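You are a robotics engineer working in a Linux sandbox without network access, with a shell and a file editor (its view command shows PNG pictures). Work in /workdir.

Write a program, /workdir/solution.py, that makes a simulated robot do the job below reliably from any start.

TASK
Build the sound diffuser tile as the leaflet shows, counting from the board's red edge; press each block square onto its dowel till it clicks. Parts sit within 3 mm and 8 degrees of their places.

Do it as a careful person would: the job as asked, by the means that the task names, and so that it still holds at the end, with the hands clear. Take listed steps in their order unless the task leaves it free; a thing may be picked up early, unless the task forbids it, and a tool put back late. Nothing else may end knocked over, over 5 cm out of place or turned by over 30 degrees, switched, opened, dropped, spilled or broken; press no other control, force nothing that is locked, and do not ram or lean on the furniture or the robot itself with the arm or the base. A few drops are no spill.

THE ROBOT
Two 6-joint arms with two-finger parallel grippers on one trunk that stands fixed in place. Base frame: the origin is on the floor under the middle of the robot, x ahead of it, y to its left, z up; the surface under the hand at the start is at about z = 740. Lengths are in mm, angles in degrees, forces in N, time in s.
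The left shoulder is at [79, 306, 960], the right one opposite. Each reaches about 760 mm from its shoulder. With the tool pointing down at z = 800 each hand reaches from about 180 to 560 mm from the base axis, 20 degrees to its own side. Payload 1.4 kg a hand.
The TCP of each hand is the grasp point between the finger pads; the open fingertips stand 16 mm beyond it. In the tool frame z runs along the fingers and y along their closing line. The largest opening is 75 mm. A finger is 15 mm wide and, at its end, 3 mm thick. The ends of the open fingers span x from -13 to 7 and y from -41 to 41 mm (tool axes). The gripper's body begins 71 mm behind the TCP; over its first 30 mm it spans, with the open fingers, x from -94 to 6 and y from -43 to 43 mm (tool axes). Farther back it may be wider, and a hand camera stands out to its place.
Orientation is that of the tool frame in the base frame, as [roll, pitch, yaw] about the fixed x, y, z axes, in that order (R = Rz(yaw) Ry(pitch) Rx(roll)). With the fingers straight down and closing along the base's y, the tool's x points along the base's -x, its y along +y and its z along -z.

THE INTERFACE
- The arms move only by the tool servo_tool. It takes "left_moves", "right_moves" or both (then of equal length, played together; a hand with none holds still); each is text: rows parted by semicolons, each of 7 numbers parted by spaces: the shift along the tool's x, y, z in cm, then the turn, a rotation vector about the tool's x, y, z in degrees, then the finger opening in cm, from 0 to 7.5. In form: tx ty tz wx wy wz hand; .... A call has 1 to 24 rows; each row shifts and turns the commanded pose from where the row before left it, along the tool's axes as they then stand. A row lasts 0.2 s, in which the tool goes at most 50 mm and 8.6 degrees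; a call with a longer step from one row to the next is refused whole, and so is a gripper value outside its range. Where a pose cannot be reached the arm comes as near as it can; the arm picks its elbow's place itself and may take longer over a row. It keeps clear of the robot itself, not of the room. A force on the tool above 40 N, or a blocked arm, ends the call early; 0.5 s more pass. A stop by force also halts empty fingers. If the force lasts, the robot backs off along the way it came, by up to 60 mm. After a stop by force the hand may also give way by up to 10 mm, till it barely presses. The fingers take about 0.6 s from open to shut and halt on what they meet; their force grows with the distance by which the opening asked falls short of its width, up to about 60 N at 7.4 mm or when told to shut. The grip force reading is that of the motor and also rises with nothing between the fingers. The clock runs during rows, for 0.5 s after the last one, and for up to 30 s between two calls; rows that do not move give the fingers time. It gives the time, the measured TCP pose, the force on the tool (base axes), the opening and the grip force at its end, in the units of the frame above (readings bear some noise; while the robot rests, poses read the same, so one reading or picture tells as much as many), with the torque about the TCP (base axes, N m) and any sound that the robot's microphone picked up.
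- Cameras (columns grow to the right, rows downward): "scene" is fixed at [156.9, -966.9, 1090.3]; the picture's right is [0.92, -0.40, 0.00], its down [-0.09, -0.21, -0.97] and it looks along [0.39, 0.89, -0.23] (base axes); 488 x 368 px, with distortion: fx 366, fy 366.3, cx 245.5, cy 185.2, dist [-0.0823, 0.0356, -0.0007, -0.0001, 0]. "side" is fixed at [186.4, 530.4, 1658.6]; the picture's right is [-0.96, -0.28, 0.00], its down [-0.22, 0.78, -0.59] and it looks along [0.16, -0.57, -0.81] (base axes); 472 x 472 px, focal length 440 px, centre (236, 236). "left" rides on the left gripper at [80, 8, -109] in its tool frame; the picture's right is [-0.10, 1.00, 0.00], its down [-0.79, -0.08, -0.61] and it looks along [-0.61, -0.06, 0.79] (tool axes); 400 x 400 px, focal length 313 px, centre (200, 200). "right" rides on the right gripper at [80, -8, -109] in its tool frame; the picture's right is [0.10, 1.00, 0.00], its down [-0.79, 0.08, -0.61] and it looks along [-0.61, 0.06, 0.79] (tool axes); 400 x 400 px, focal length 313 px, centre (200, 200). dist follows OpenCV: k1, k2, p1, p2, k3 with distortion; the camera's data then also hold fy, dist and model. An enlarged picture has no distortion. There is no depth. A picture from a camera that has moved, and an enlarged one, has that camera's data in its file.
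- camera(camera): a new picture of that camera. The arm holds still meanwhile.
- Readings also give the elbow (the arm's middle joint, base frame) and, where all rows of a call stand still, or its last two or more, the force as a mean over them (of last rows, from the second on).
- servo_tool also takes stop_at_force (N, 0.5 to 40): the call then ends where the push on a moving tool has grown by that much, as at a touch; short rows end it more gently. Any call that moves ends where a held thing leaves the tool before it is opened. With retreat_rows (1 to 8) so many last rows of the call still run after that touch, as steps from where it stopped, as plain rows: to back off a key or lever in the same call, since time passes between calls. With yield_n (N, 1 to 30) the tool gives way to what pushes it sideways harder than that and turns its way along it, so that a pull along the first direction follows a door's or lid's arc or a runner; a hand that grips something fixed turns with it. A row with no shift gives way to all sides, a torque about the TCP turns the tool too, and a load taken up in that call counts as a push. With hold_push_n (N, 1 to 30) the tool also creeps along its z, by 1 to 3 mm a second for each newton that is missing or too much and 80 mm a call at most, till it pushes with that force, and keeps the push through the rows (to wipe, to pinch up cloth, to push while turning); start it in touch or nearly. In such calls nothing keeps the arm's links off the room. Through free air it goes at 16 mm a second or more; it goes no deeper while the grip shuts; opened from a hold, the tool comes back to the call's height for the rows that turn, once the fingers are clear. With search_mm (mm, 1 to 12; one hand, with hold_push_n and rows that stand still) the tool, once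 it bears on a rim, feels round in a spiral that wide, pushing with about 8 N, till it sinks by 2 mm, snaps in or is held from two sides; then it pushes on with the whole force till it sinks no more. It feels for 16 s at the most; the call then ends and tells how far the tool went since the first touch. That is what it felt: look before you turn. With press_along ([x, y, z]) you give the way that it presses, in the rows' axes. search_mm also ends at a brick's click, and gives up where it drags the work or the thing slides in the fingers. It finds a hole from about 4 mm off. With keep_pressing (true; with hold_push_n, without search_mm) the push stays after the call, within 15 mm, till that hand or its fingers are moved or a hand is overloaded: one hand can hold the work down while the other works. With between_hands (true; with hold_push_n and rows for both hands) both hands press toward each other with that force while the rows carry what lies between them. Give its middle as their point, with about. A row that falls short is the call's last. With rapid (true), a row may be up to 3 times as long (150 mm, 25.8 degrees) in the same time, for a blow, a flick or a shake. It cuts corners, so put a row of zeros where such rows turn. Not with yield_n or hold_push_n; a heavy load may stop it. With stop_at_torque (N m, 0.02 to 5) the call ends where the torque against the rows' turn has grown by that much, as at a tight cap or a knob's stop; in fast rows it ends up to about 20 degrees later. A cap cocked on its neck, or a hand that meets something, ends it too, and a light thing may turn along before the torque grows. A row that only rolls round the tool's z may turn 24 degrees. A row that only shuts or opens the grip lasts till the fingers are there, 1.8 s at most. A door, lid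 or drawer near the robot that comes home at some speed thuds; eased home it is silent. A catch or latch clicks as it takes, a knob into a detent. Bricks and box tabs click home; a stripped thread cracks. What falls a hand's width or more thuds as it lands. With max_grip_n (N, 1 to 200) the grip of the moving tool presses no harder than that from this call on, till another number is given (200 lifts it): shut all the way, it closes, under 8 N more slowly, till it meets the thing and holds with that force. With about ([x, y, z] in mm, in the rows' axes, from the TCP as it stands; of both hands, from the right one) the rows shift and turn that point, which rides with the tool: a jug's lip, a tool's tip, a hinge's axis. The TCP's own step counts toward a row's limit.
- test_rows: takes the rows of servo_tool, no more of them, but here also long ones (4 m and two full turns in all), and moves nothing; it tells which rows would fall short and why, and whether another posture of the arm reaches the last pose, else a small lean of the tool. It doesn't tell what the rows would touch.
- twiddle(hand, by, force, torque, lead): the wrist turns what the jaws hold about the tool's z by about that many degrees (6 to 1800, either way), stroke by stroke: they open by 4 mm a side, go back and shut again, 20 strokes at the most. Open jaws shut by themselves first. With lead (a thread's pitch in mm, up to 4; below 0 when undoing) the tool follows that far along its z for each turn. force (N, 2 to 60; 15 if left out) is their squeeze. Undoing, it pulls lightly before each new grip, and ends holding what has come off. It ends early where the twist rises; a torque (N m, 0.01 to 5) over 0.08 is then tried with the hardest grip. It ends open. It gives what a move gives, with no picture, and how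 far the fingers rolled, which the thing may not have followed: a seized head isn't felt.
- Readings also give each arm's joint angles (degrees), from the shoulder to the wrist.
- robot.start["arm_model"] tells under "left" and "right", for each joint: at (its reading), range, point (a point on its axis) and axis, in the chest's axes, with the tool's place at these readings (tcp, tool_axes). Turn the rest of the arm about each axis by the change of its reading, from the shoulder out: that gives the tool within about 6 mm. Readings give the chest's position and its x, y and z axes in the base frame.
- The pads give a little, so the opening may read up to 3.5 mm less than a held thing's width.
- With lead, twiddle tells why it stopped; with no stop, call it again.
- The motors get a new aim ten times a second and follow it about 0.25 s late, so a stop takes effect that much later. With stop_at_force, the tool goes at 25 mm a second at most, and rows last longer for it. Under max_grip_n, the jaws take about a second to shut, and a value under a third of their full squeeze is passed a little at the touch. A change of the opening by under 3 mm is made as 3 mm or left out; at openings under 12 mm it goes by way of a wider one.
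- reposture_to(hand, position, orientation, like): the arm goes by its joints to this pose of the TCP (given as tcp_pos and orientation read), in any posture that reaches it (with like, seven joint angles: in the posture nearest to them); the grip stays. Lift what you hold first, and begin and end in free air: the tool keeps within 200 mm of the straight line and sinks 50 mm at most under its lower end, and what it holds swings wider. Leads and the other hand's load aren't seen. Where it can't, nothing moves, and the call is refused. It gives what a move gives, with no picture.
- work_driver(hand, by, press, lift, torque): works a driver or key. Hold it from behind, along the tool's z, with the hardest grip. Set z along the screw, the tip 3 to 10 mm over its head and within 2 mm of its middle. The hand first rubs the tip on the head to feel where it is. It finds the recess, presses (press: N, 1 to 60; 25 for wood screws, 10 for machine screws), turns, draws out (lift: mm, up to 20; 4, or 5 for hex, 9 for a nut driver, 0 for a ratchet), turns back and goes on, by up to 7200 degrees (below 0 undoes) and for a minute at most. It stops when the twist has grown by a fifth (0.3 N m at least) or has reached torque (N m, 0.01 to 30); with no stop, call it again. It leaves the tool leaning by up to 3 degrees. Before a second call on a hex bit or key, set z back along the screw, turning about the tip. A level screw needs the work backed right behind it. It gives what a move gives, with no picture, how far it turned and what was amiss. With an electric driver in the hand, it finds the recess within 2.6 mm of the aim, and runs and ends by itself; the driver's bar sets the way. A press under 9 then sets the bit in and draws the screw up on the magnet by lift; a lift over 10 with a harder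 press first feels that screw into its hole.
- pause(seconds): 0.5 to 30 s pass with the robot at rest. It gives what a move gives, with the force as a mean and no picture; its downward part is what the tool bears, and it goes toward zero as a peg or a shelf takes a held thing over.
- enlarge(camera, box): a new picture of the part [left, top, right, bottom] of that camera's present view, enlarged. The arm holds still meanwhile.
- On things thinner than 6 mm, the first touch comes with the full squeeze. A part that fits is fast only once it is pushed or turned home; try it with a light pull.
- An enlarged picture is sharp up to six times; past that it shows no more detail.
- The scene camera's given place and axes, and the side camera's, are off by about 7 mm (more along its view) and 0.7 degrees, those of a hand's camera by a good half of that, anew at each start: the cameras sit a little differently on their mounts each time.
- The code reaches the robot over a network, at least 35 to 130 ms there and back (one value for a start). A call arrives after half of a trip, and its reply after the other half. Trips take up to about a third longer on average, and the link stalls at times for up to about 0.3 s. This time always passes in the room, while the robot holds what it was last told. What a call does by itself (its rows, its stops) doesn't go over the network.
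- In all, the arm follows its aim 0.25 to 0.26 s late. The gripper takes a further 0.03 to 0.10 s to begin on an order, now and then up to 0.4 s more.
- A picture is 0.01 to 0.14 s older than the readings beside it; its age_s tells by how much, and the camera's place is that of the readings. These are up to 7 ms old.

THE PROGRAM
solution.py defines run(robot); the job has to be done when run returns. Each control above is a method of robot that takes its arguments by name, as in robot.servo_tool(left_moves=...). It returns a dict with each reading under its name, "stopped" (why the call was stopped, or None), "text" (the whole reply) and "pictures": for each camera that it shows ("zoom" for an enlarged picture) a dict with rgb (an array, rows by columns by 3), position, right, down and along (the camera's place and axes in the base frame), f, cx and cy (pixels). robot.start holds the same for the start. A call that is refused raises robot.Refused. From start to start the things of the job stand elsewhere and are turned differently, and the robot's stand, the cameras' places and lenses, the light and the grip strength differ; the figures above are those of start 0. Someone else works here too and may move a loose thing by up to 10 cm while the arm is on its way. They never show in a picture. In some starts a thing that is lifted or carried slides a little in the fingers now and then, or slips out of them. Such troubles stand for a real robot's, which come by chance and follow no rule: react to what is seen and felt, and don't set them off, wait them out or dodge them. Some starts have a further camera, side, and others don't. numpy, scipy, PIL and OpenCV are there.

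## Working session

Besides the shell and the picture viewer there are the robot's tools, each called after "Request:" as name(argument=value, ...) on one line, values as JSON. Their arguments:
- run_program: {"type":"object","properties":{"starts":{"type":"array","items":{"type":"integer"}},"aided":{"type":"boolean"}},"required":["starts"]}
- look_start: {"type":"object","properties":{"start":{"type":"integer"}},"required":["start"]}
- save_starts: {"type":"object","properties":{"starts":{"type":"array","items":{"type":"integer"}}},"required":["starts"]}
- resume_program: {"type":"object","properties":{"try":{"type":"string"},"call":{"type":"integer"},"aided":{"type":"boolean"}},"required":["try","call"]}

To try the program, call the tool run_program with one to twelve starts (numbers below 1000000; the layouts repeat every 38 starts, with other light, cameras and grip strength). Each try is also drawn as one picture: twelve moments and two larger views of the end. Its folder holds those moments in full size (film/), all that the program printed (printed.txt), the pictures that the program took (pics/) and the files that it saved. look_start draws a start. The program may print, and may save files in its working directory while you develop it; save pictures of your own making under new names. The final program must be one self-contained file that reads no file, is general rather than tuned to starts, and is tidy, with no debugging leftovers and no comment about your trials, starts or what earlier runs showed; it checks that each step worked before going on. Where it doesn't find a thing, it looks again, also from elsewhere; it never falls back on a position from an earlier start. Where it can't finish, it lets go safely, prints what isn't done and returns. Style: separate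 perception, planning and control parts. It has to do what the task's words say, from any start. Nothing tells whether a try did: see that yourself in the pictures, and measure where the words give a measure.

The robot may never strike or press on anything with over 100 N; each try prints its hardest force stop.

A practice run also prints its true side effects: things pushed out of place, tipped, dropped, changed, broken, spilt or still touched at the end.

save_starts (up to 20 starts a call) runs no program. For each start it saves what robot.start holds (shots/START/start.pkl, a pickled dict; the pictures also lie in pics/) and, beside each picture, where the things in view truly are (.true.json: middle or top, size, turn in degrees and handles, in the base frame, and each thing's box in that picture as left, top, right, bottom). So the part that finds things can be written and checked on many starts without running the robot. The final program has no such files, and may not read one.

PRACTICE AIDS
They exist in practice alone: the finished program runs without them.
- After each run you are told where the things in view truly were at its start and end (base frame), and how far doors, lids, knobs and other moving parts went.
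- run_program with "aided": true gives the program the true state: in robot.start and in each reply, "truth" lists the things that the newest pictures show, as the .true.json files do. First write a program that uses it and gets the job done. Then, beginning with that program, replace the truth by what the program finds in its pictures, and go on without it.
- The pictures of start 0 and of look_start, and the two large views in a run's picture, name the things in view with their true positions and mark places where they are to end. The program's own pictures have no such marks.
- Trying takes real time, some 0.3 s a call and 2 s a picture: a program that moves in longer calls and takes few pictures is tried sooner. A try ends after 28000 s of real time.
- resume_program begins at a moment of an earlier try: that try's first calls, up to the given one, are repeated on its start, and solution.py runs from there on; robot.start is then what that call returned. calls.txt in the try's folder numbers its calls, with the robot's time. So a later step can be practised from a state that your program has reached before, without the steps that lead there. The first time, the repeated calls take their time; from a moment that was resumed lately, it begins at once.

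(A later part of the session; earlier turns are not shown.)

```bash
cd /workdir; ls; wc -l src/*.py; cat src/0_base.py
```

```text
dev
exp
pics
runs
shots
solution.py
src
start0
view
   271 src/0_base.py
   637 src/1_view.py
   351 src/2_find.py
   458 src/3_planning.py
   167 src/4_control.py
   572 src/5_job.py
    90 src/9_dev.py
  2546 total
"""Build the sound diffuser tile: read the leaflet, then press every block onto its dowel.

The parts, in order: geometry, robot model, perception, planning, control, the job.
Lengths are in mm, angles in radians unless a name or a comment says degrees.
"""
import functools
import itertools
from collections import Counter, namedtuple

import cv2
import numpy as np
from scipy.spatial.transform import Rotation

TABLE_Z = 740.0
BLOCK_WIDTH = 38.0
BLOCK_HEIGHTS = {"beige": 30.0, "orange": 55.0, "purple": 80.0, "grey": 105.0}  # leaflet's order
BOARD_SIZE = (200.0, 200.0, 20.0)  # the red edge lies at the board's +y
RED_WIDTH = 13.4
PITCH = 40.0
DOWEL_RADIUS, DOWEL_HEIGHT = 4.0, 12.0
CELLS = list(itertools.product(range(4), range(4)))  # (row from the red edge, column)
LEAFLET_SIZE = (420.0, 297.0, 4.0)
LEAFLET_LEAN = np.radians(30.0)
PLAN_MIDDLE, PLAN_SCALE = (127.5, -85.5), 0.52  # the leaflet's view "from above"


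# ======================================================================================
# Geometry
# ======================================================================================

def rot_x(angle):
    c, s = np.cos(angle), np.sin(angle)
    return np.array([[1.0, 0, 0], [0, c, -s], [0, s, c]])


def rot_y(angle):
    c, s = np.cos(angle), np.sin(angle)
    return np.array([[c, 0, s], [0, 1.0, 0], [-s, 0, c]])


def rot_z(angle):
    c, s = np.cos(angle), np.sin(angle)
    return np.array([[c, -s, 0], [s, c, 0], [0, 0, 1.0]])


def make_pose(position=(0, 0, 0), rotation=None):
    pose = np.eye(4)
    pose[:3, 3] = position
    if rotation is not None:
        pose[:3, :3] = rotation
    return pose


def inverse(pose):
    back = pose[:3, :3].T
    return make_pose(-back @ pose[:3, 3], back)


def from_step(step):
    """The pose given by a shift and a rotation vector."""
    return make_pose(step[:3], cv2.Rodrigues(np.array(step[3:6], float))[0])


def to_step(pose):
    return np.r_[pose[:3, 3], Rotation.from_matrix(pose[:3, :3]).as_rotvec()]


def shifted(pose, shift):
    return make_pose(pose[:3, 3] + shift, pose[:3, :3])


def raised(pose, height):
    return shifted(pose, (0, 0, height))


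def transform(pose, points):
    return np.asarray(points, float) @ pose[:3, :3].T + pose[:3, 3]


def adjoint(pose):
    """Carries a small motion given in the pose's own axes over to the base frame."""
    result = np.zeros((6, 6))
    result[:3, :3] = result[3:, 3:] = pose[:3, :3]
    result[:3, 3:] = np.cross(pose[:3, 3], pose[:3, :3].T).T
    return result


def unit(vectors):
    return vectors / np.maximum(np.linalg.norm(vectors, axis=-1, keepdims=True), 1e-9)


def spread(mm, degrees):
    """Standard deviations of a pose, each given as one number or per axis."""
    return np.r_[np.broadcast_to(mm, 3), np.radians(np.broadcast_to(degrees, 3))]


def box_corners(size):
    return np.array(list(itertools.product((-0.5, 0.5), repeat=3))) * size


def top_of(pose, size):
    return pose[2, 3] + abs(pose[2, :3]) @ size / 2


def aligned(pose, direction):
    """The pose turned by the least angle that lays one of its axes along the direction."""
    axis = max((sign * axis for axis in pose[:3, :3].T for sign in (-1, 1)),
               key=lambda axis: axis @ direction)
    turn = unit(np.cross(axis, direction)) * np.arccos(min(1.0, axis @ direction))
    return make_pose(pose[:3, 3], Rotation.from_rotvec(turn).as_matrix() @ pose[:3, :3])


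def resting_pose(pose, size):
    """The nearest pose at which a block rests on the table."""
    pose = aligned(pose, (0, 0, 1))
    return raised(pose, TABLE_Z - 2 * pose[2, 3] + top_of(pose, size))


def displacement(body, first, second):
    """How far the body's corners move, at most, from one pose to another."""
    return np.linalg.norm(transform(second - first, box_corners(body.size)), axis=1).max()


def cell_point(cell, height=0.0):
    """The middle of a cell, so high over the board's top, in the board's axes."""
    row, column = cell
    return np.array([(column - 1.5) * PITCH, (1.5 - row) * PITCH, BOARD_SIZE[2] / 2 + height])


# ======================================================================================
# Robot model
# ======================================================================================

SIDES = {"left": 1.0, "right": -1.0}
TOOL_DOWN = np.diag([-1.0, 1.0, -1.0])
# Joint angles count from the posture with the upper arm upright and the tool straight down.
# The elbow is kept well short of straight, where the arm strays from its readings.
JOINT_LOW = np.radians([-147, -87, -58, -177, -87, -117])
JOINT_HIGH = np.radians([147, 117, 84, -3, 87, 117])
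JOINT_STIFFNESS = np.array([80.0, 80.0, 80.0, 10.0, 10.0, 10.0]) * 1000  # N mm per radian
FLEX = 0.17  # mm per newton that the arm bends unread
UPPER_ARM, FOREARM, WRIST_DROP = 264.0, (245.0, 0.0, 60.0), 74.0
WRIST_IN_TOOL = np.array([-44.0, 0.0, -166.3])
ELBOW_BEND = np.arctan2(FOREARM[0], FOREARM[2])  # from straight, at a joint angle of zero
PLATFORM = (make_pose((35, 0, 820)), np.array([250.0, 860.0, 60.0]))  # that the arms stand on
FULL_OPENING = 75.0
FINGER_FRONT = 6.5
# A finger's cross sections in the tool frame: z, rear x, inner and outer y beyond the pad.
FINGER_SECTIONS = np.array([(16.0, -6.5, 0.0, 2.5), (-10.5, -28.0, 0.7, 7.3),
                            (-36.0, -54.0, 2.4, 17.9), (-52.0, -94.0, 4.0, 24.5),
                            (-72.0, -94.0, 4.0, 24.5)])


def finger_corners(sign, opening, section):
    z, rear, inner, outer = section
    return np.array([(x, sign * (opening / 2 + y), z) for x, y in
                     ((FINGER_FRONT, inner), (FINGER_FRONT, outer), (rear, outer), (rear, inner))])


def tool_rotation(yaw, tilt):
    """Fingers leaning by tilt toward the direction yaw; the closing line stays level."""
    return rot_z(yaw) @ rot_y(-tilt) @ TOOL_DOWN


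def read_tool_pose(reply, side):
    rotation = Rotation.from_euler("xyz", reply[side + "_orientation"], degrees=True)
    return make_pose(reply[side + "_tcp_pos"], rotation.as_matrix())


def read_camera_pose(picture):
    u, _, v = np.linalg.svd(np.array([picture["right"], picture["down"], picture["along"]]).T)
    return make_pose(picture["position"], u @ v)


class ArmModel:
    """An arm's kinematics, and the errors between its readings and where it truly is.

    The errors are joint offsets, the place of the arm's foot, the camera's seat on the
    tool and the play of the joints, six numbers each. The scene's filter estimates them.
    """
    OFFSETS, FOOT, SEAT, PLAY = (slice(i, i + 6) for i in range(0, 24, 6))
    PRIOR = np.r_[np.radians([0.7, 0.8, 0.8, 4, 4, 4]), spread([12, 6, 4], 0.7), spread(4.5, 0.35),
                  np.radians([0.06, 0.08, 0.1, 0.17, 0.17, 0.13])]

    def __init__(self, side, start):
        self.side, self.sign = side, SIDES[side]
        self.foot = make_pose((60.0, 300.0 * self.sign, round(start["chest position"][2])))
        self.mount = (inverse(read_tool_pose(start, side))
                      @ read_camera_pose(start["pictures"][side]))
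        self.errors = np.zeros(24)
        self.neutral = None

    def links(self, joints):
        """The frames of the six joints and of the tool."""
        steps = (((0, 0, 0), rot_z(joints[0])), ((20, 0, 0), rot_y(joints[1])),
                 ((0, 0, UPPER_ARM), rot_y(joints[2])), (FOREARM, rot_y(joints[3])),
                 ((0, 0, -WRIST_DROP), rot_x(joints[4])), ((0, 0, 0), rot_z(joints[5])),
                 (WRIST_IN_TOOL, TOOL_DOWN))
        frames = [self.foot]
        for position, rotation in steps:
            frames.append(frames[-1] @ make_pose(position, rotation))
        return frames[1:]

    def solve(self, pose, least_bend=0.0):
        """The joint angles at which the readings give this pose, or the nearest ones."""
        wrist = transform(pose, WRIST_IN_TOOL) - self.foot[:3, 3]
        swing = np.arctan2(wrist[1], wrist[0])
        m = rot_z(-swing) @ pose[:3, :3] @ TOOL_DOWN
        pitch = np.arctan2(m[0, 2], m[2, 2])
        out = np.hypot(wrist[0], wrist[1]) - 20 + WRIST_DROP * np.sin(pitch)
        up = wrist[2] + WRIST_DROP * np.cos(pitch)
        fore = np.hypot(FOREARM[0], FOREARM[2])
        cosine = (out ** 2 + up ** 2 - UPPER_ARM ** 2 - fore ** 2) / (2 * UPPER_ARM * fore)
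        bend = max(np.arccos(min(1.0, max(-1.0, cosine))), least_bend)
        shoulder = np.arctan2(out, up) - np.arctan2(fore * np.sin(bend),
                                                    UPPER_ARM + fore * np.cos(bend))
        elbow = bend - ELBOW_BEND
        return np.array([swing, shoulder, elbow, pitch - shoulder - elbow,
                         np.arcsin(min(1.0, max(-1.0, -m[1, 2]))), np.arctan2(m[1, 0], m[1, 1])])

    @staticmethod
    def reserve(joints):
        """How far the posture is from the joints' ends, in degrees; the elbow's count half."""
        return np.degrees(min(np.min((joints - JOINT_LOW) * (1, 1, 0.5, 1, 1, 1)),
                              np.min(JOINT_HIGH - joints)))

    def reaches(self, true_pose, reserve=0.1):
        return self.reserve(self.joints_for(true_pose)) >= reserve

    def _foot_error(self):
        error = from_step(self.errors[self.FOOT])
        error[:3, 3] += self.foot[:3, 3] - error[:3, :3] @ self.foot[:3, 3]
        return error

    def true_links(self, joints):
        error = self._foot_error()
        return [error @ frame for frame in
                self.links(joints + self.errors[self.OFFSETS] + self.errors[self.PLAY])]

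    def true_tool(self, joints):
        return self.true_links(joints)[-1]

    def true_mount(self):
        return from_step(self.errors[self.SEAT]) @ self.mount

    def joints_for(self, true_pose):
        """The joint readings at which the tool truly has this pose, or is stretched toward it."""
        offsets = self.errors[self.OFFSETS] + self.errors[self.PLAY]
        least_bend = ELBOW_BEND + JOINT_LOW[2] + offsets[2]
        return self.solve(inverse(self._foot_error()) @ true_pose, least_bend) - offsets

    def joint_motions(self, joints):
        """Columns: the motion of the tool, in the base frame, per radian of each joint."""
        frames = self.true_links(joints)
        axes = np.array([frame[:3, axis] for frame, axis in zip(frames, (2, 1, 1, 1, 0, 2))])
        return np.c_[np.cross([frame[:3, 3] for frame in frames[:6]], axes), axes].T

    def error_motions(self, joints):
        """How the tool and the camera move with each of the errors."""
        by_joint = self.joint_motions(joints)
        tool = np.c_[by_joint, adjoint(self.foot), np.zeros((6, 6)), by_joint]
        camera = tool.copy()
        camera[:, self.SEAT] = adjoint(self.true_tool(joints))
        return tool, camera

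    def lead(self, joints, point, force):
        """How far the soft joints' aims must lead for the tool to exert a force at a point."""
        wrench = np.r_[force, np.cross(point, force)]
        return wrench @ self.joint_motions(joints) / JOINT_STIFFNESS
```

```bash
cd /workdir; cat src/1_view.py
```

```text
# ======================================================================================
# Perception
# ======================================================================================

COLOURS = ("beige", "orange", "purple", "grey", "red", "dowel", "pale")
BEIGE, ORANGE, PURPLE, GREY, RED, DOWEL, PALE = range(len(COLOURS))
TAKEN_FOR = {BEIGE: DOWEL, ORANGE: DOWEL, PURPLE: GREY, GREY: GREY}  # in mirrored light
OUTLINE, CREASE, THIN_LINE, SHEEN = range(4)
GRAZING = 0.35  # a face seen more obliquely than this sine mirrors the table and loses its colour

Marks = namedtuple("Marks", "point along outward colour form length")
Hits = namedtuple("Hits", "body depth facing")


def ramp(values, low, high):
    return np.clip((values - low) / (high - low), 0.0, 1.0)


class View:
    """One picture of a hand camera, with its pixels sorted into the colours of the job."""

    def __init__(self, arm, picture, opening):
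        self.arm, self.opening = arm, opening
        self.picture, self.truth = picture, REC and REC.last and REC.last.get("truth")  # DEV
        self.rgb = np.asarray(picture["rgb"], np.float32)
        self.size = np.array(self.rgb.shape[1::-1])
        self.focal = picture["f"]
        self.middle = np.array([picture["cx"], picture["cy"]]) - 0.5
        self.joints = arm.solve(read_camera_pose(picture) @ inverse(arm.mount))
        self.place()
        gripper = self._gripper_mask()
        margin = 2 * int(self.focal / 90) + 1
        self.free = cv2.dilate(gripper, np.ones((margin, margin), np.uint8)) == 0
        self.colours = self._sort_colours(gripper)
        self.free &= ~self._platform_mask()

    def place(self):
        """Take the true poses of the tool and the camera from the arm's model."""
        self.tool = self.arm.true_tool(self.joints)
        self.camera = self.tool @ self.arm.true_mount()

    def to_camera(self, points):
        return (points - self.camera[:3, 3]) @ self.camera[:3, :3]

    def project(self, points):
        seen = self.to_camera(points)
        return seen[..., :2] / np.maximum(seen[..., 2:], 1.0) * self.focal + self.middle

    def sensitivity(self, points, normals):
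        """Rows: pixels along the normal per motion of the point's body in the base frame."""
        seen = self.to_camera(points)
        slope = np.c_[normals, -np.sum(normals * seen[:, :2], axis=1) / seen[:, 2]]
        slope = slope * (self.focal / seen[:, 2:]) @ self.camera[:3, :3].T
        return np.c_[slope, np.cross(points, slope)]

    def rays(self, pixels):
        slopes = (pixels - self.middle) / self.focal
        return np.c_[slopes, np.ones(len(pixels))] @ self.camera[:3, :3].T

    def inside(self, pixels, border=0):
        return np.all((pixels >= border) & (pixels <= self.size - 1 - border), axis=-1)

    def at(self, image, pixels):
        index = np.clip(np.rint(pixels), 0, self.size - 1).astype(int)
        return image[index[..., 1], index[..., 0]]

    def shows(self, pixels):
        return self.inside(pixels) & self.at(self.free, pixels)

    def flatten(self, image, origin, across, down, shape):
        """The image as it lies on a plane: pixel (i, j) is at origin + j across + i down."""
        lens = np.array([[self.focal, 0, self.middle[0]], [0, self.focal, self.middle[1]],
                         [0, 0, 1]])
        plane = np.array([across, down, origin - self.camera[:3, 3]], float).T
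        warp = lens @ self.camera[:3, :3].T @ plane
        flat = cv2.warpPerspective(image.astype(np.float32), warp, (shape[1], shape[0]),
                                   flags=cv2.INTER_LINEAR | cv2.WARP_INVERSE_MAP)
        rows, columns = np.ogrid[:shape[0], :shape[1]]
        flat[warp[2, 0] * columns + warp[2, 1] * rows + warp[2, 2] < 10] = 0
        return flat

    def _gripper_mask(self):
        pieces = [box_corners((101, 150, 40)) + (-44, 0, -81)]
        for sign in (-1, 1):
            sections = [finger_corners(sign, self.opening, s) for s in FINGER_SECTIONS]
            pieces += [np.r_[a, b] for a, b in zip(sections, sections[1:])]
        mask = np.zeros(self.rgb.shape[:2], np.uint8)
        for piece in pieces:
            pixels = np.rint(self.project(transform(self.tool, piece))).astype(np.int32)
            cv2.fillConvexPoly(mask, cv2.convexHull(pixels), 1)
        return mask

    def _platform_mask(self):
        front, _, top = PLATFORM[0][:3, 3] + PLATFORM[1] / 2 + 2 - self.camera[:3, 3]
        rays = self.rays(np.indices(self.size).T.reshape(-1, 2))
        return ((top < 0) & (top * rays[:, 0] > front * rays[:, 2])).reshape(self.free.shape)

    def _white_balance(self, tint, light, gripper):
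        """The camera's tint on colourless things: first the gripper's, then the table's."""
        if self.arm.neutral is None:
            core = cv2.erode(gripper, np.ones((31, 31), np.uint8)) > 0
            self.arm.neutral = np.median(tint[core], axis=0)
        bright = self.free & (light > 0.5 * np.percentile(light[self.free], 80))
        tints = tint[bright & (self.rgb.max(axis=2) < 250)][::5]
        neutral = self.arm.neutral
        for _ in range(4):
            near = tints[np.linalg.norm(tints - neutral, axis=1) < 0.1]
            if len(near) < 400:
                return self.arm.neutral
            neutral = near.mean(axis=0)
        self.arm.neutral = 0.7 * self.arm.neutral + 0.3 * neutral
        return neutral

    def _sort_colours(self, gripper):
        smooth = cv2.GaussianBlur(self.rgb, (0, 0), 0.8)
        logs, light = np.log(smooth + 6) + 0.2 * (smooth / 255) ** 4, smooth.mean(axis=2)
        tint = logs[..., :2] - logs[..., 1:]
        tint = tint - self._white_balance(tint, light, gripper)
        reddish, yellowish = tint[..., 0], tint[..., 1]
        light = light / max(np.percentile(light[self.free], 85), 1.0)
        purple = ramp(0.5 * reddish - yellowish, 0.3, 0.5) * ramp(yellowish, -0.1, -0.25)
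        red = ramp(reddish - 0.5 * yellowish, 0.55, 0.8) * (1 - purple)
        rest = 1 - purple - red
        deep = rest * ramp(yellowish + reddish, 0.7, 0.9)
        orange = deep * ramp(reddish - 0.3 * yellowish, 0.17, 0.27)
        beige = (rest - deep) * ramp(yellowish + 0.3 * reddish, 0.11, 0.19)
        grey = (rest - deep - beige) * ramp(light, 0.62, 0.42)
        pale = rest - deep - beige - grey
        brown = beige * ramp(light, 0.5, 0.38)  # may also be orange in shade, or grey mirroring wood
        rusty = brown * ramp(reddish - 0.7 * yellowish, 0.05, 0.15)
        salmon = (beige - brown) * ramp(reddish - 0.7 * yellowish, 0.12, 0.19)  # orange in glare
        return np.dstack([beige - salmon, orange + rusty + salmon, purple, grey + brown - rusty, red,
                          deep - orange, pale]).astype(np.float32)


def line_marks(view, start, end, outward, colour, form):
    """Evenly spaced points of a straight edge, to be looked for in the picture."""
    pixels = np.clip(view.project(np.array([start, end])), -400, 800)
    count = int(np.clip(np.linalg.norm(pixels[1] - pixels[0]) / 7, 2, 36))
    shares = 0.04 + 0.92 * (np.arange(count)[:, None] + 0.5) / count
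    return Marks(start + shares * (end - start), np.tile(unit(end - start), (count, 1)),
                 np.tile(outward, (count, 1)), np.full(count, colour), np.full(count, form),
                 np.full(count, 0.9 * np.linalg.norm(end - start) / count))


def join_marks(parts):
    return Marks(*(np.concatenate(field) for field in zip(*parts)))


class Body:
    """A box-shaped thing. Its pose is kept relative to its carrier: the board, a hand or none."""
    colour = PALE
    own_colours = ()
    mirroring = GRAZING

    def __init__(self, size, local):
        self.size, self.local = np.array(size, float), local
        self.carrier = None
        self.slot = None

    def pose(self, tool=None):
        if self.carrier is None:
            return self.local
        return (tool if isinstance(self.carrier, ArmModel) else self.carrier.local) @ self.local

    def box_marks(self, view, skip=()):
        """The box's edges that face the camera."""
        pose, half = self.pose(view.tool), self.size / 2
        eye = transform(inverse(pose), view.camera[:3, 3])
        faces = [sign * axis for axis in np.eye(3) for sign in (-1, 1)]
        parts = []
        for first, second in itertools.combinations(faces, 2):
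            if first @ second or tuple(first + second) in skip:
                continue
            middle, reach = (first + second) * half, (1 - abs(first + second)) * half
            sight = unit(eye - middle)
            low, high = sorted((first @ sight, second @ sight))
            if high > 0.03 and not 0 < low < 0.1:
                ends = transform(pose, [middle - reach, middle + reach])
                form = CREASE if low > 0 else OUTLINE if high > self.mirroring else SHEEN
                parts.append(line_marks(view, *ends, pose[:3, :3] @ unit(middle), self.colour, form))
        return parts

    def marks(self, view):
        return self.box_marks(view)


class Block(Body):
    """A block; its hole is in the face at -z."""

    def __init__(self, kind, local):
        super().__init__((BLOCK_WIDTH, BLOCK_WIDTH, BLOCK_HEIGHTS[kind]), local)
        self.kind, self.colour = kind, COLOURS.index(kind)
        self.own_colours = (self.colour,)
        self.cell = None
        self.tumbled = False  # if so, its hole may prove to be at the other end
        self.hole_evidence = 0.05 * local[2, 2]
        self.detours = 0

    @property
    def mirroring(self):
        """In the hand's shade, the sheen outweighs a dark colour at steeper angles too."""
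        return 0.6 if self.colour == PURPLE and isinstance(self.carrier, ArmModel) else GRAZING

    @property
    def upright(self):
        """Whether it stands on the table with its hole down."""
        return self.local[2, 2] > 0.98 and self.local[2, 3] - self.size[2] / 2 < TABLE_Z + 10

    def __repr__(self):
        return f"{self.kind} block"


class Board(Body):
    colour = BEIGE
    own_colours = (BEIGE, RED, DOWEL)

    def __init__(self, local):
        super().__init__(BOARD_SIZE, local)
        self.dowels = list(CELLS)

    def seat(self, cell, kind):
        """The pose of a block that is home on the cell's dowel."""
        return self.local @ make_pose(cell_point(cell, BLOCK_HEIGHTS[kind] / 2))

    def marks(self, view):
        half, _, top = self.size / 2
        axes = self.local[:3, :3]

        def line(start, end, outward, colour, form):
            ends = transform(self.local, [(*start, top), (*end, top)])
            return line_marks(view, *ends, axes @ (*outward, 0), colour, form)

        parts = self.box_marks(view, skip=[(0, 1, 1)])
        for y, sign in ((half, 1), (half - RED_WIDTH, -1)):
            parts.append(line((-half, y), (half, y), (0, sign), RED, OUTLINE))
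        for at in PITCH * np.arange(-2, 3):
            parts.append(line((at, -2 * PITCH), (at, 2 * PITCH), (1, 0), BEIGE, THIN_LINE))
            parts.append(line((-2 * PITCH, at), (2 * PITCH, at), (0, 1), BEIGE, THIN_LINE))
        turns = np.radians([0, 45, 90, 135, 180, 225, 270, 315])
        heights = DOWEL_HEIGHT * np.array([1, 1, 0.5, 0, 0, 0, 0.5, 1])
        for cell in self.dowels:
            foot = transform(self.local, cell_point(cell))
            away = foot - view.camera[:3, 3]
            angles = np.arctan2(away[1], away[0]) + turns
            outward = np.c_[np.cos(angles), np.sin(angles), np.zeros(8)]
            parts.append(Marks(foot + DOWEL_RADIUS * outward + np.outer(heights, (0, 0, 1)),
                               outward[:, [1, 0, 2]] * (-1, 1, 0), outward, np.full(8, DOWEL),
                               np.full(8, OUTLINE), np.full(8, 2.0)))
        return parts


class Leaflet(Body):
    def __init__(self, local):
        super().__init__(LEAFLET_SIZE, local)

    def plan_points(self, points):
        """Where points (x, y) of the board are drawn in the leaflet's view from above."""
        flat = np.asarray(points)[:, :2] * PLAN_SCALE + PLAN_MIDDLE
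        return transform(self.local, np.c_[flat, np.full(len(flat), self.size[2] / 2)])

    def marks(self, view):
        h = BOARD_SIZE[0] / 2
        r = h - RED_WIDTH
        edges = (((-h, h), (h, h), (0, 1), RED), ((-h, r), (h, r), (0, -1), RED),
                 ((-h, -h), (h, -h), (0, -1), BEIGE), ((-h, -h), (-h, r), (-1, 0), BEIGE),
                 ((h, -h), (h, r), (1, 0), BEIGE))
        return [line_marks(view, *self.plan_points([start, end]),
                           self.local[:3, :2] @ outward, colour, OUTLINE)
                for start, end, outward, colour in edges]


def finger_marks(view):
    """The outline of the open fingers, which tells how the camera sits on the tool."""
    parts = []
    for sign in (-1, 1):
        tip, waist, hip, root = (finger_corners(sign, view.opening, s) for s in FINGER_SECTIONS[:4])
        edges = ((tip[1], waist[1], (0, sign, 0)), (waist[1], root[1], (0, sign, 0)),
                 (tip[3], waist[3], (0, -sign, 0)), (waist[3], hip[3], (0, -sign, 0)),
                 (tip[0], tip[1], (0, 0, 1)))
        parts += [line_marks(view, *transform(view.tool, [start, end]),
                             view.tool[:3, :3] @ outward, GREY, OUTLINE)
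                  for start, end, outward in edges]
    return parts


def cast(view, bodies, pixels):
    """For each pixel, the index of the nearest body seen there (or -1), its depth and the sine
    of the angle at which the ray meets it."""
    rays = view.rays(pixels)
    nearest, depth = np.full(len(pixels), -1), np.full(len(pixels), np.inf)
    facing = np.zeros(len(pixels))
    for index, body in enumerate(bodies):
        pose = body.pose(view.tool)
        corners = view.project(transform(pose, box_corners(body.size)))
        near = np.flatnonzero(np.all((pixels >= corners.min(axis=0))
                                     & (pixels <= corners.max(axis=0)), axis=1))
        eye = transform(inverse(pose), view.camera[:3, 3])
        way = rays[near] @ pose[:3, :3] + 1e-12
        a, b = (-body.size / 2 - eye) / way, (body.size / 2 - eye) / way
        enter, leave = np.minimum(a, b).max(axis=1), np.maximum(a, b).min(axis=1)
        hit = (enter < leave) & (enter > 0) & (enter < depth[near])
        nearest[near[hit]], depth[near[hit]] = index, enter[hit]
        facing[near[hit]] = np.max(abs(unit(way)) * (np.minimum(a, b) == enter[:, None]), axis=1)[hit]
    return Hits(nearest, depth, facing)


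def render(view, bodies, stride=2):
    """The hits of the whole picture, as grids of every stride-th pixel."""
    columns, rows = np.meshgrid(*(np.arange(0, n, stride) for n in view.size))
    hits = cast(view, bodies, np.c_[columns.ravel(), rows.ravel()].astype(float))
    return Hits(*(field.reshape(rows.shape) for field in hits))


class EdgeMatch:
    """The bodies' unhidden edge points, each paired with the edge found near it in a picture."""
    STEP, FLANK = 0.5, 2.0  # pixels
    REACH = 14.0  # pixels; beyond this, one grid line or dowel could be taken for the next
< truncated lines 319-324 >
... np.concatenate([np.full(len(part.point), index)
                                for index, parts in groups for part in parts])
        pixel = view.project(marks.point)
        along = view.project(marks.point + 0.1 * marks.along) - pixel
        normal = unit(along)[:, ::-1] * (1, -1)
        outward = view.project(marks.point + 0.1 * marks.outward) - pixel
        normal *= np.where(np.sum(normal * outward, axis=1) < 0, -1, 1)[:, None]
        half = np.minimum(5 * np.linalg.norm(along, axis=1) * marks.length, 4.0)
        along = unit(along) * half[:, None]
        depth = view.to_camera(marks.point)[:, 2]
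        keep = view.inside(pixel, 5) & (depth > 25)
        for probe in (along, -along, -2.5 * normal, 2.5 * normal):
            other, other_depth, _ = cast(view, bodies, pixel + probe)
            keep &= (owner < 0) | (view.at(view.free, pixel + probe)
                                   & ((other == owner) | (other_depth > depth - 3)))
        behind = np.array([body.colour for body in bodies] + [-1])[other]
        self.contrast = ((marks.form == OUTLINE) & (behind != marks.colour))[keep]
        self.view, self.owner, self.point = view, owner[keep], marks.point[keep]
        self.pixel, self.normal, self.along = pixel[keep], normal[keep], along[keep]
        self.colour, self.form = marks.colour[keep], marks.form[keep]
        self.slack = np.hypot(1.0, 0.35 * view.focal / depth[keep])  # pixels
        self.found, self.weight = self.pixel, np.zeros(len(self.pixel))

    def search(self, reach):
        """Find each point's edge within reach pixels along its normal."""
        flank = int(self.FLANK / self.STEP)
        count = int(np.ceil(reach.max() / self.STEP)) + flank
        offsets = self.STEP * np.arange(-count, count + 1)
        line = self.pixel[:, None] + offsets[:, None] * self.normal[:, None]
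        profile = np.mean([cv2.remap(self.view.rgb, np.float32(line + share * self.along[:, None]),
                                     None, cv2.INTER_LINEAR, borderMode=cv2.BORDER_REPLICATE)
                           for share in np.linspace(-1, 1, 7)], axis=0)
        profile = cv2.GaussianBlur(profile, (7, 1), 1.1)
        light = profile.mean(axis=2)
        level = cv2.blur(light, (13, 1)) + 25
        signal = np.dstack([light, 2 * (profile[..., :2] - profile[..., 1:])])
        step = np.linalg.norm(np.gradient(signal, self.STEP, axis=1), axis=2) / level
        groove = (np.minimum(np.roll(light, 3, 1), np.roll(light, -3, 1)) - light) / level
        ridge = (np.roll(light, 3, 1) + np.roll(light, -3, 1) - 2 * light) / level
        strength = np.where((self.form == THIN_LINE)[:, None], ridge, step)
        index = np.clip(np.rint(line), 0, self.view.size - 1).astype(int)
        own = self.view.colours[index[..., 1], index[..., 0], self.colour[:, None]]
        within, beyond = np.roll(own, flank, 1), np.roll(own, -flank, 1)
        fits = within * np.where(self.contrast[:, None], 1 - 0.7 * beyond, 0.5 + 0.5 * beyond)
        fits = np.maximum(fits, 0.3 * (self.form == SHEEN)[:, None])
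        before, after = np.roll(strength, 1, 1), np.roll(strength, -1, 1)
        peak = (strength >= before) & (strength > after) & (strength > 0.012)
        peak &= (abs(offsets) <= reach[:, None]) & ((self.form != THIN_LINE)[:, None] | (groove > 0))
        quality = peak * fits * abs(strength) / (abs(strength) + 0.05)
        best = np.argmax(quality * np.exp(-0.7 * (offsets / reach[:, None]) ** 2), axis=1)
        pick = np.arange(len(best)), best
        curve = np.minimum(before[pick] - 2 * strength[pick] + after[pick], -1e-9)
        fine = np.clip(0.5 * (before[pick] - after[pick]) / curve, -0.5, 0.5)
        self.found = self.pixel + (offsets[best] + self.STEP * fine)[:, None] * self.normal
        self.weight = np.where(quality[pick] > 0.08, quality[pick], 0.0)

    def misses(self):
        return np.sum((self.found - self.view.project(self.point)) * self.normal, axis=1)


class Sighting(namedtuple("Sighting", "area colour marks edges")):
    """What a picture says of a body: the pixels where it should show, the share of them in
    its colour, the edge points in view and the share of them that lie on an edge."""

    @property
    def quality(self):
        return self.colour * self.edges

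    @property
    def good(self):
        return self.marks >= 8 and self.edges > 0.55 and self.colour + self.edges > 1.35

    @property
    def bad(self):
        return self.area > 900 and self.colour + (self.edges if self.marks >= 8 else self.colour) < 0.9

    @property
    def doubtful(self):
        return self.bad or (self.marks >= 16 and not self.good)


UNSEEN = Sighting(0, 0.0, 0, 0.0)


def tile_sighting(board, sightings):
    """The sighting of the board and the blocks on it, taken as one."""
    area, colour, marks, edges = np.array([UNSEEN] + [
        sighting for body, sighting in sightings.items() if board in (body, body.carrier)]).T
    return Sighting(area.sum(), area @ colour / max(area.sum(), 1),
                    marks.sum(), marks @ edges / max(marks.sum(), 1))


class Scene:
    """The things and both arms' errors, estimated together by an iterated Kalman filter."""
    SLOTS = 22
    EDGE_NOISE = 0.7  # pixels

    def __init__(self, start):
        self.arms = {side: ArmModel(side, start) for side in SIDES}
        self.clear()

    def clear(self):
        for arm in self.arms.values():
            arm.errors = np.zeros_like(arm.errors)
        self.bodies = []
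        self.board = self.leaflet = self.plan = None
        self.covariance = np.diag(np.r_[ArmModel.PRIOR, ArmModel.PRIOR,
                                        np.zeros(6 * self.SLOTS)] ** 2)

    @property
    def blocks(self):
        return [body for body in self.bodies if isinstance(body, Block)]

    @property
    def loose(self):
        return [block for block in self.blocks if block.carrier is None]

    @property
    def resting(self):
        return [block for block in self.blocks if not isinstance(block.carrier, ArmModel)]

    @property
    def complete(self):
        """Whether the place of every block is known."""
        return bool(self.plan) and len(self.blocks) >= len(self.plan)

    def load(self, arm):
        return next((block for block in self.blocks if block.carrier is arm), None)

    @staticmethod
    def _index(thing):
        if isinstance(thing, ArmModel):
            return np.arange(24) + (0 if thing.side == "left" else 24)
        return np.arange(6) + 48 + 6 * thing.slot

    def add(self, body):
        body.slot = min(set(range(self.SLOTS)) - {other.slot for other in self.bodies})
        self.bodies.append(body)

    def remove(self, body):
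        self._fade(self._index(body), 0.0)
        self.bodies.remove(body)

    def assign(self, body, carrier, local):
        """Give the body a new carrier and pose, unrelated to the old ones."""
        body.carrier, body.local = carrier, local
        self._fade(self._index(body), 0.0)

    def _fade(self, index, share):
        self.covariance[index] *= share
        self.covariance[:, index] *= share

    def doubt(self, body, deviations):
        """Allow for a motion of the body, given along and about its own axes."""
        index = self._index(body)
        self.covariance[index, index] += deviations ** 2

    def doubt_slide(self, body, mm, degrees):
        """Allow for the body's having slid and turned on a level surface."""
        index = self._index(body)
        axes = np.kron(np.eye(2), body.pose()[:3, :3].T) * spread([mm, mm, 0], [0, 0, degrees])
        self.covariance[np.ix_(index, index)] += axes @ axes.T

    def _renew_play(self, view):
        """The joints' play changes from one picture to the next."""
        index, kept = self._index(view.arm)[ArmModel.PLAY], 0.5
        self._fade(index, kept)
        view.arm.errors[ArmModel.PLAY] *= kept
        self.covariance[index, index] += (1 - kept ** 2) * ArmModel.PRIOR[ArmModel.PLAY] ** 2

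    def snapshot(self):
        return (self.covariance.copy(), [(arm, arm.errors.copy()) for arm in self.arms.values()],
                [(body, body.local) for body in self.bodies])

    def restore(self, snapshot):
        covariance, arms, bodies = snapshot
        self.covariance, self.bodies = covariance.copy(), [body for body, _ in bodies]
        for arm, errors in arms:
            arm.errors = errors.copy()
        for body, local in bodies:
            body.local = local

    def present(self, view):
        """The bodies that may show in the view."""
        bodies = []
        for body in self.bodies:
            if body.carrier is view.arm or not isinstance(body.carrier, ArmModel):
                corners = transform(body.pose(view.tool), box_corners(body.size))
                pixels = view.project(corners)
                if (np.all(pixels.max(axis=0) > 0) and np.all(pixels.min(axis=0) < view.size)
                        and view.to_camera(corners)[:, 2].max() > 30):
                    bodies.append(body)
        return bodies

    def _rows(self, view, bodies, owners, slopes):
        """How points of the bodies move in the picture with each number of the state."""
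        tool, camera = view.arm.error_motions(view.joints)
        rows = np.zeros((len(slopes), len(self.covariance)))
        rows[:, self._index(view.arm)] = -slopes @ camera
        for owner in np.unique(owners):
            own = np.flatnonzero(owners == owner)
            carrier = view.arm
            if owner >= 0:
                body, carrier = bodies[owner], bodies[owner].carrier
                rows[np.ix_(own, self._index(body))] = slopes[own] @ adjoint(body.pose(view.tool))
            if carrier is not None:
                motions = tool if carrier is view.arm else adjoint(carrier.pose())
                rows[np.ix_(own, self._index(carrier))] += slopes[own] @ motions
        return rows

    def _apply(self, snapshot, change):
        _, arms, bodies = snapshot
        for arm, errors in arms:
            arm.errors = errors + change[self._index(arm)]
        for body, local in bodies:
            body.local = local @ from_step(change[self._index(body)])

    def align(self, view, body, seen):
        """Shift the state, as a start for a fit, till the body shows where the pose seen does."""
        corners = np.repeat(box_corners(body.size), 2, axis=0)
        normals = np.tile(np.eye(2), (8, 1))
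        pixels, prior = view.project(transform(seen, corners)), self.snapshot()
        change = np.zeros(len(self.covariance))
        for _ in range(4):
            points = transform(body.pose(view.tool), corners)
            rows = self._rows(view, [body], np.zeros(16, int), view.sensitivity(points, normals))
            misses = np.sum((pixels - view.project(points)) * normals, axis=1) + rows @ change
            spreads = rows @ self.covariance @ rows.T + 9 * np.eye(16)
            change = self.covariance @ rows.T @ np.linalg.solve(spreads, misses)
            self._apply(prior, change)
            view.place()

    def fit(self, view, ignore=(), fingers=False):
        """Bring the state into line with the edges in the view; returns each body's sighting."""
        self._renew_play(view)
        view.place()
        prior, covariance = self.snapshot(), self.covariance
        bodies = self.present(view)
        fitted = [body for body in bodies if body not in ignore]
        if not fitted and not fingers:
            return self._sightings(view, bodies, None)
        change, limit = np.zeros(len(covariance)), EdgeMatch.REACH
        gain = identity = np.eye(len(covariance))
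        for _ in range(6):
            match = EdgeMatch(view, bodies, fitted, fingers)
            if not len(match.point):
                break
            rows = self._rows(view, bodies, match.owner, view.sensitivity(match.point, match.normal))
            reach = np.minimum(3 * np.sqrt(np.sum(rows @ covariance * rows, axis=1) + 1), limit)
            last, limit = limit <= 2, max(2.0, 0.55 * reach.max())
            reach = np.maximum(reach, 2 * match.slack)
            match.search(reach)
            misses = match.misses() + rows @ change
            for scale in (0.5, 0.3, 0.2):
                weight = match.weight / (1 + ((misses - rows @ change) / (scale * reach)) ** 2) ** 2
                weighted = rows.T * weight / (self.EDGE_NOISE * match.slack) ** 2
                gain = identity + covariance @ (weighted @ rows)
                change = np.linalg.solve(gain, covariance @ (weighted @ misses))
            self._apply(prior, change)
            view.place()
            match.weight[abs(misses - rows @ change) > match.slack] = 0
            if last:
                break
        covariance = np.linalg.solve(gain, covariance)
        self.covariance = (covariance + covariance.T) / 2
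        return self._sightings(view, bodies, match)

    @staticmethod
    def _sightings(view, bodies, match):
        stride = 3
        labels, _, facing = render(view, bodies, stride)
        labels[~view.free[::stride, ::stride] | (facing < GRAZING)] = -1
        colours = view.colours[::stride, ::stride]
        sightings = {}
        for index, body in enumerate(bodies):
            own = colours[labels == index][:, list(body.own_colours)].sum(axis=1)
            hits = match.weight[match.owner == index] > 0 if match else []
            share = 1.0 if not body.own_colours else float(own.mean()) if len(own) else 0.0
            sightings[body] = Sighting(len(own) * stride ** 2, share, len(hits),
                                       float(np.mean(hits)) if len(hits) else 0.0)
        return sightings

    def observe(self, view, fingers=False):
        """Fit the view; things that don't match get a wider search and are else left out."""
        for block in self.blocks:
            if block.carrier is None:
                self.doubt_slide(block, 0.15, 0.3)
        before = self.snapshot()
        sightings = self.fit(view, fingers=fingers)
        odd = [body for body, sighting in sightings.items() if sighting.doubtful]
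        if not odd:
            return sightings
        self.restore(before)
        for body in odd:
            self._widen(body)
        wider = self.fit(view, fingers=fingers)
        failed = [body for body in odd if not wider.get(body, UNSEEN).good]
        if not failed:
            return wider
        self.restore(before)
        for body in set(odd) - set(failed):
            self._widen(body)
        final = self.fit(view, ignore=failed, fingers=fingers)
        return {**final, **{body: sightings[body] for body in failed}}

    def _widen(self, body):
        if isinstance(body.carrier, ArmModel):
            self.doubt(body, spread(4.0, 6.0))
        elif body.carrier is None:
            self.doubt_slide(body, 5.0, 8.0 if isinstance(body, Block) else 2.0)
        else:
            self.doubt_slide(body, 0.5, 2.0)
```

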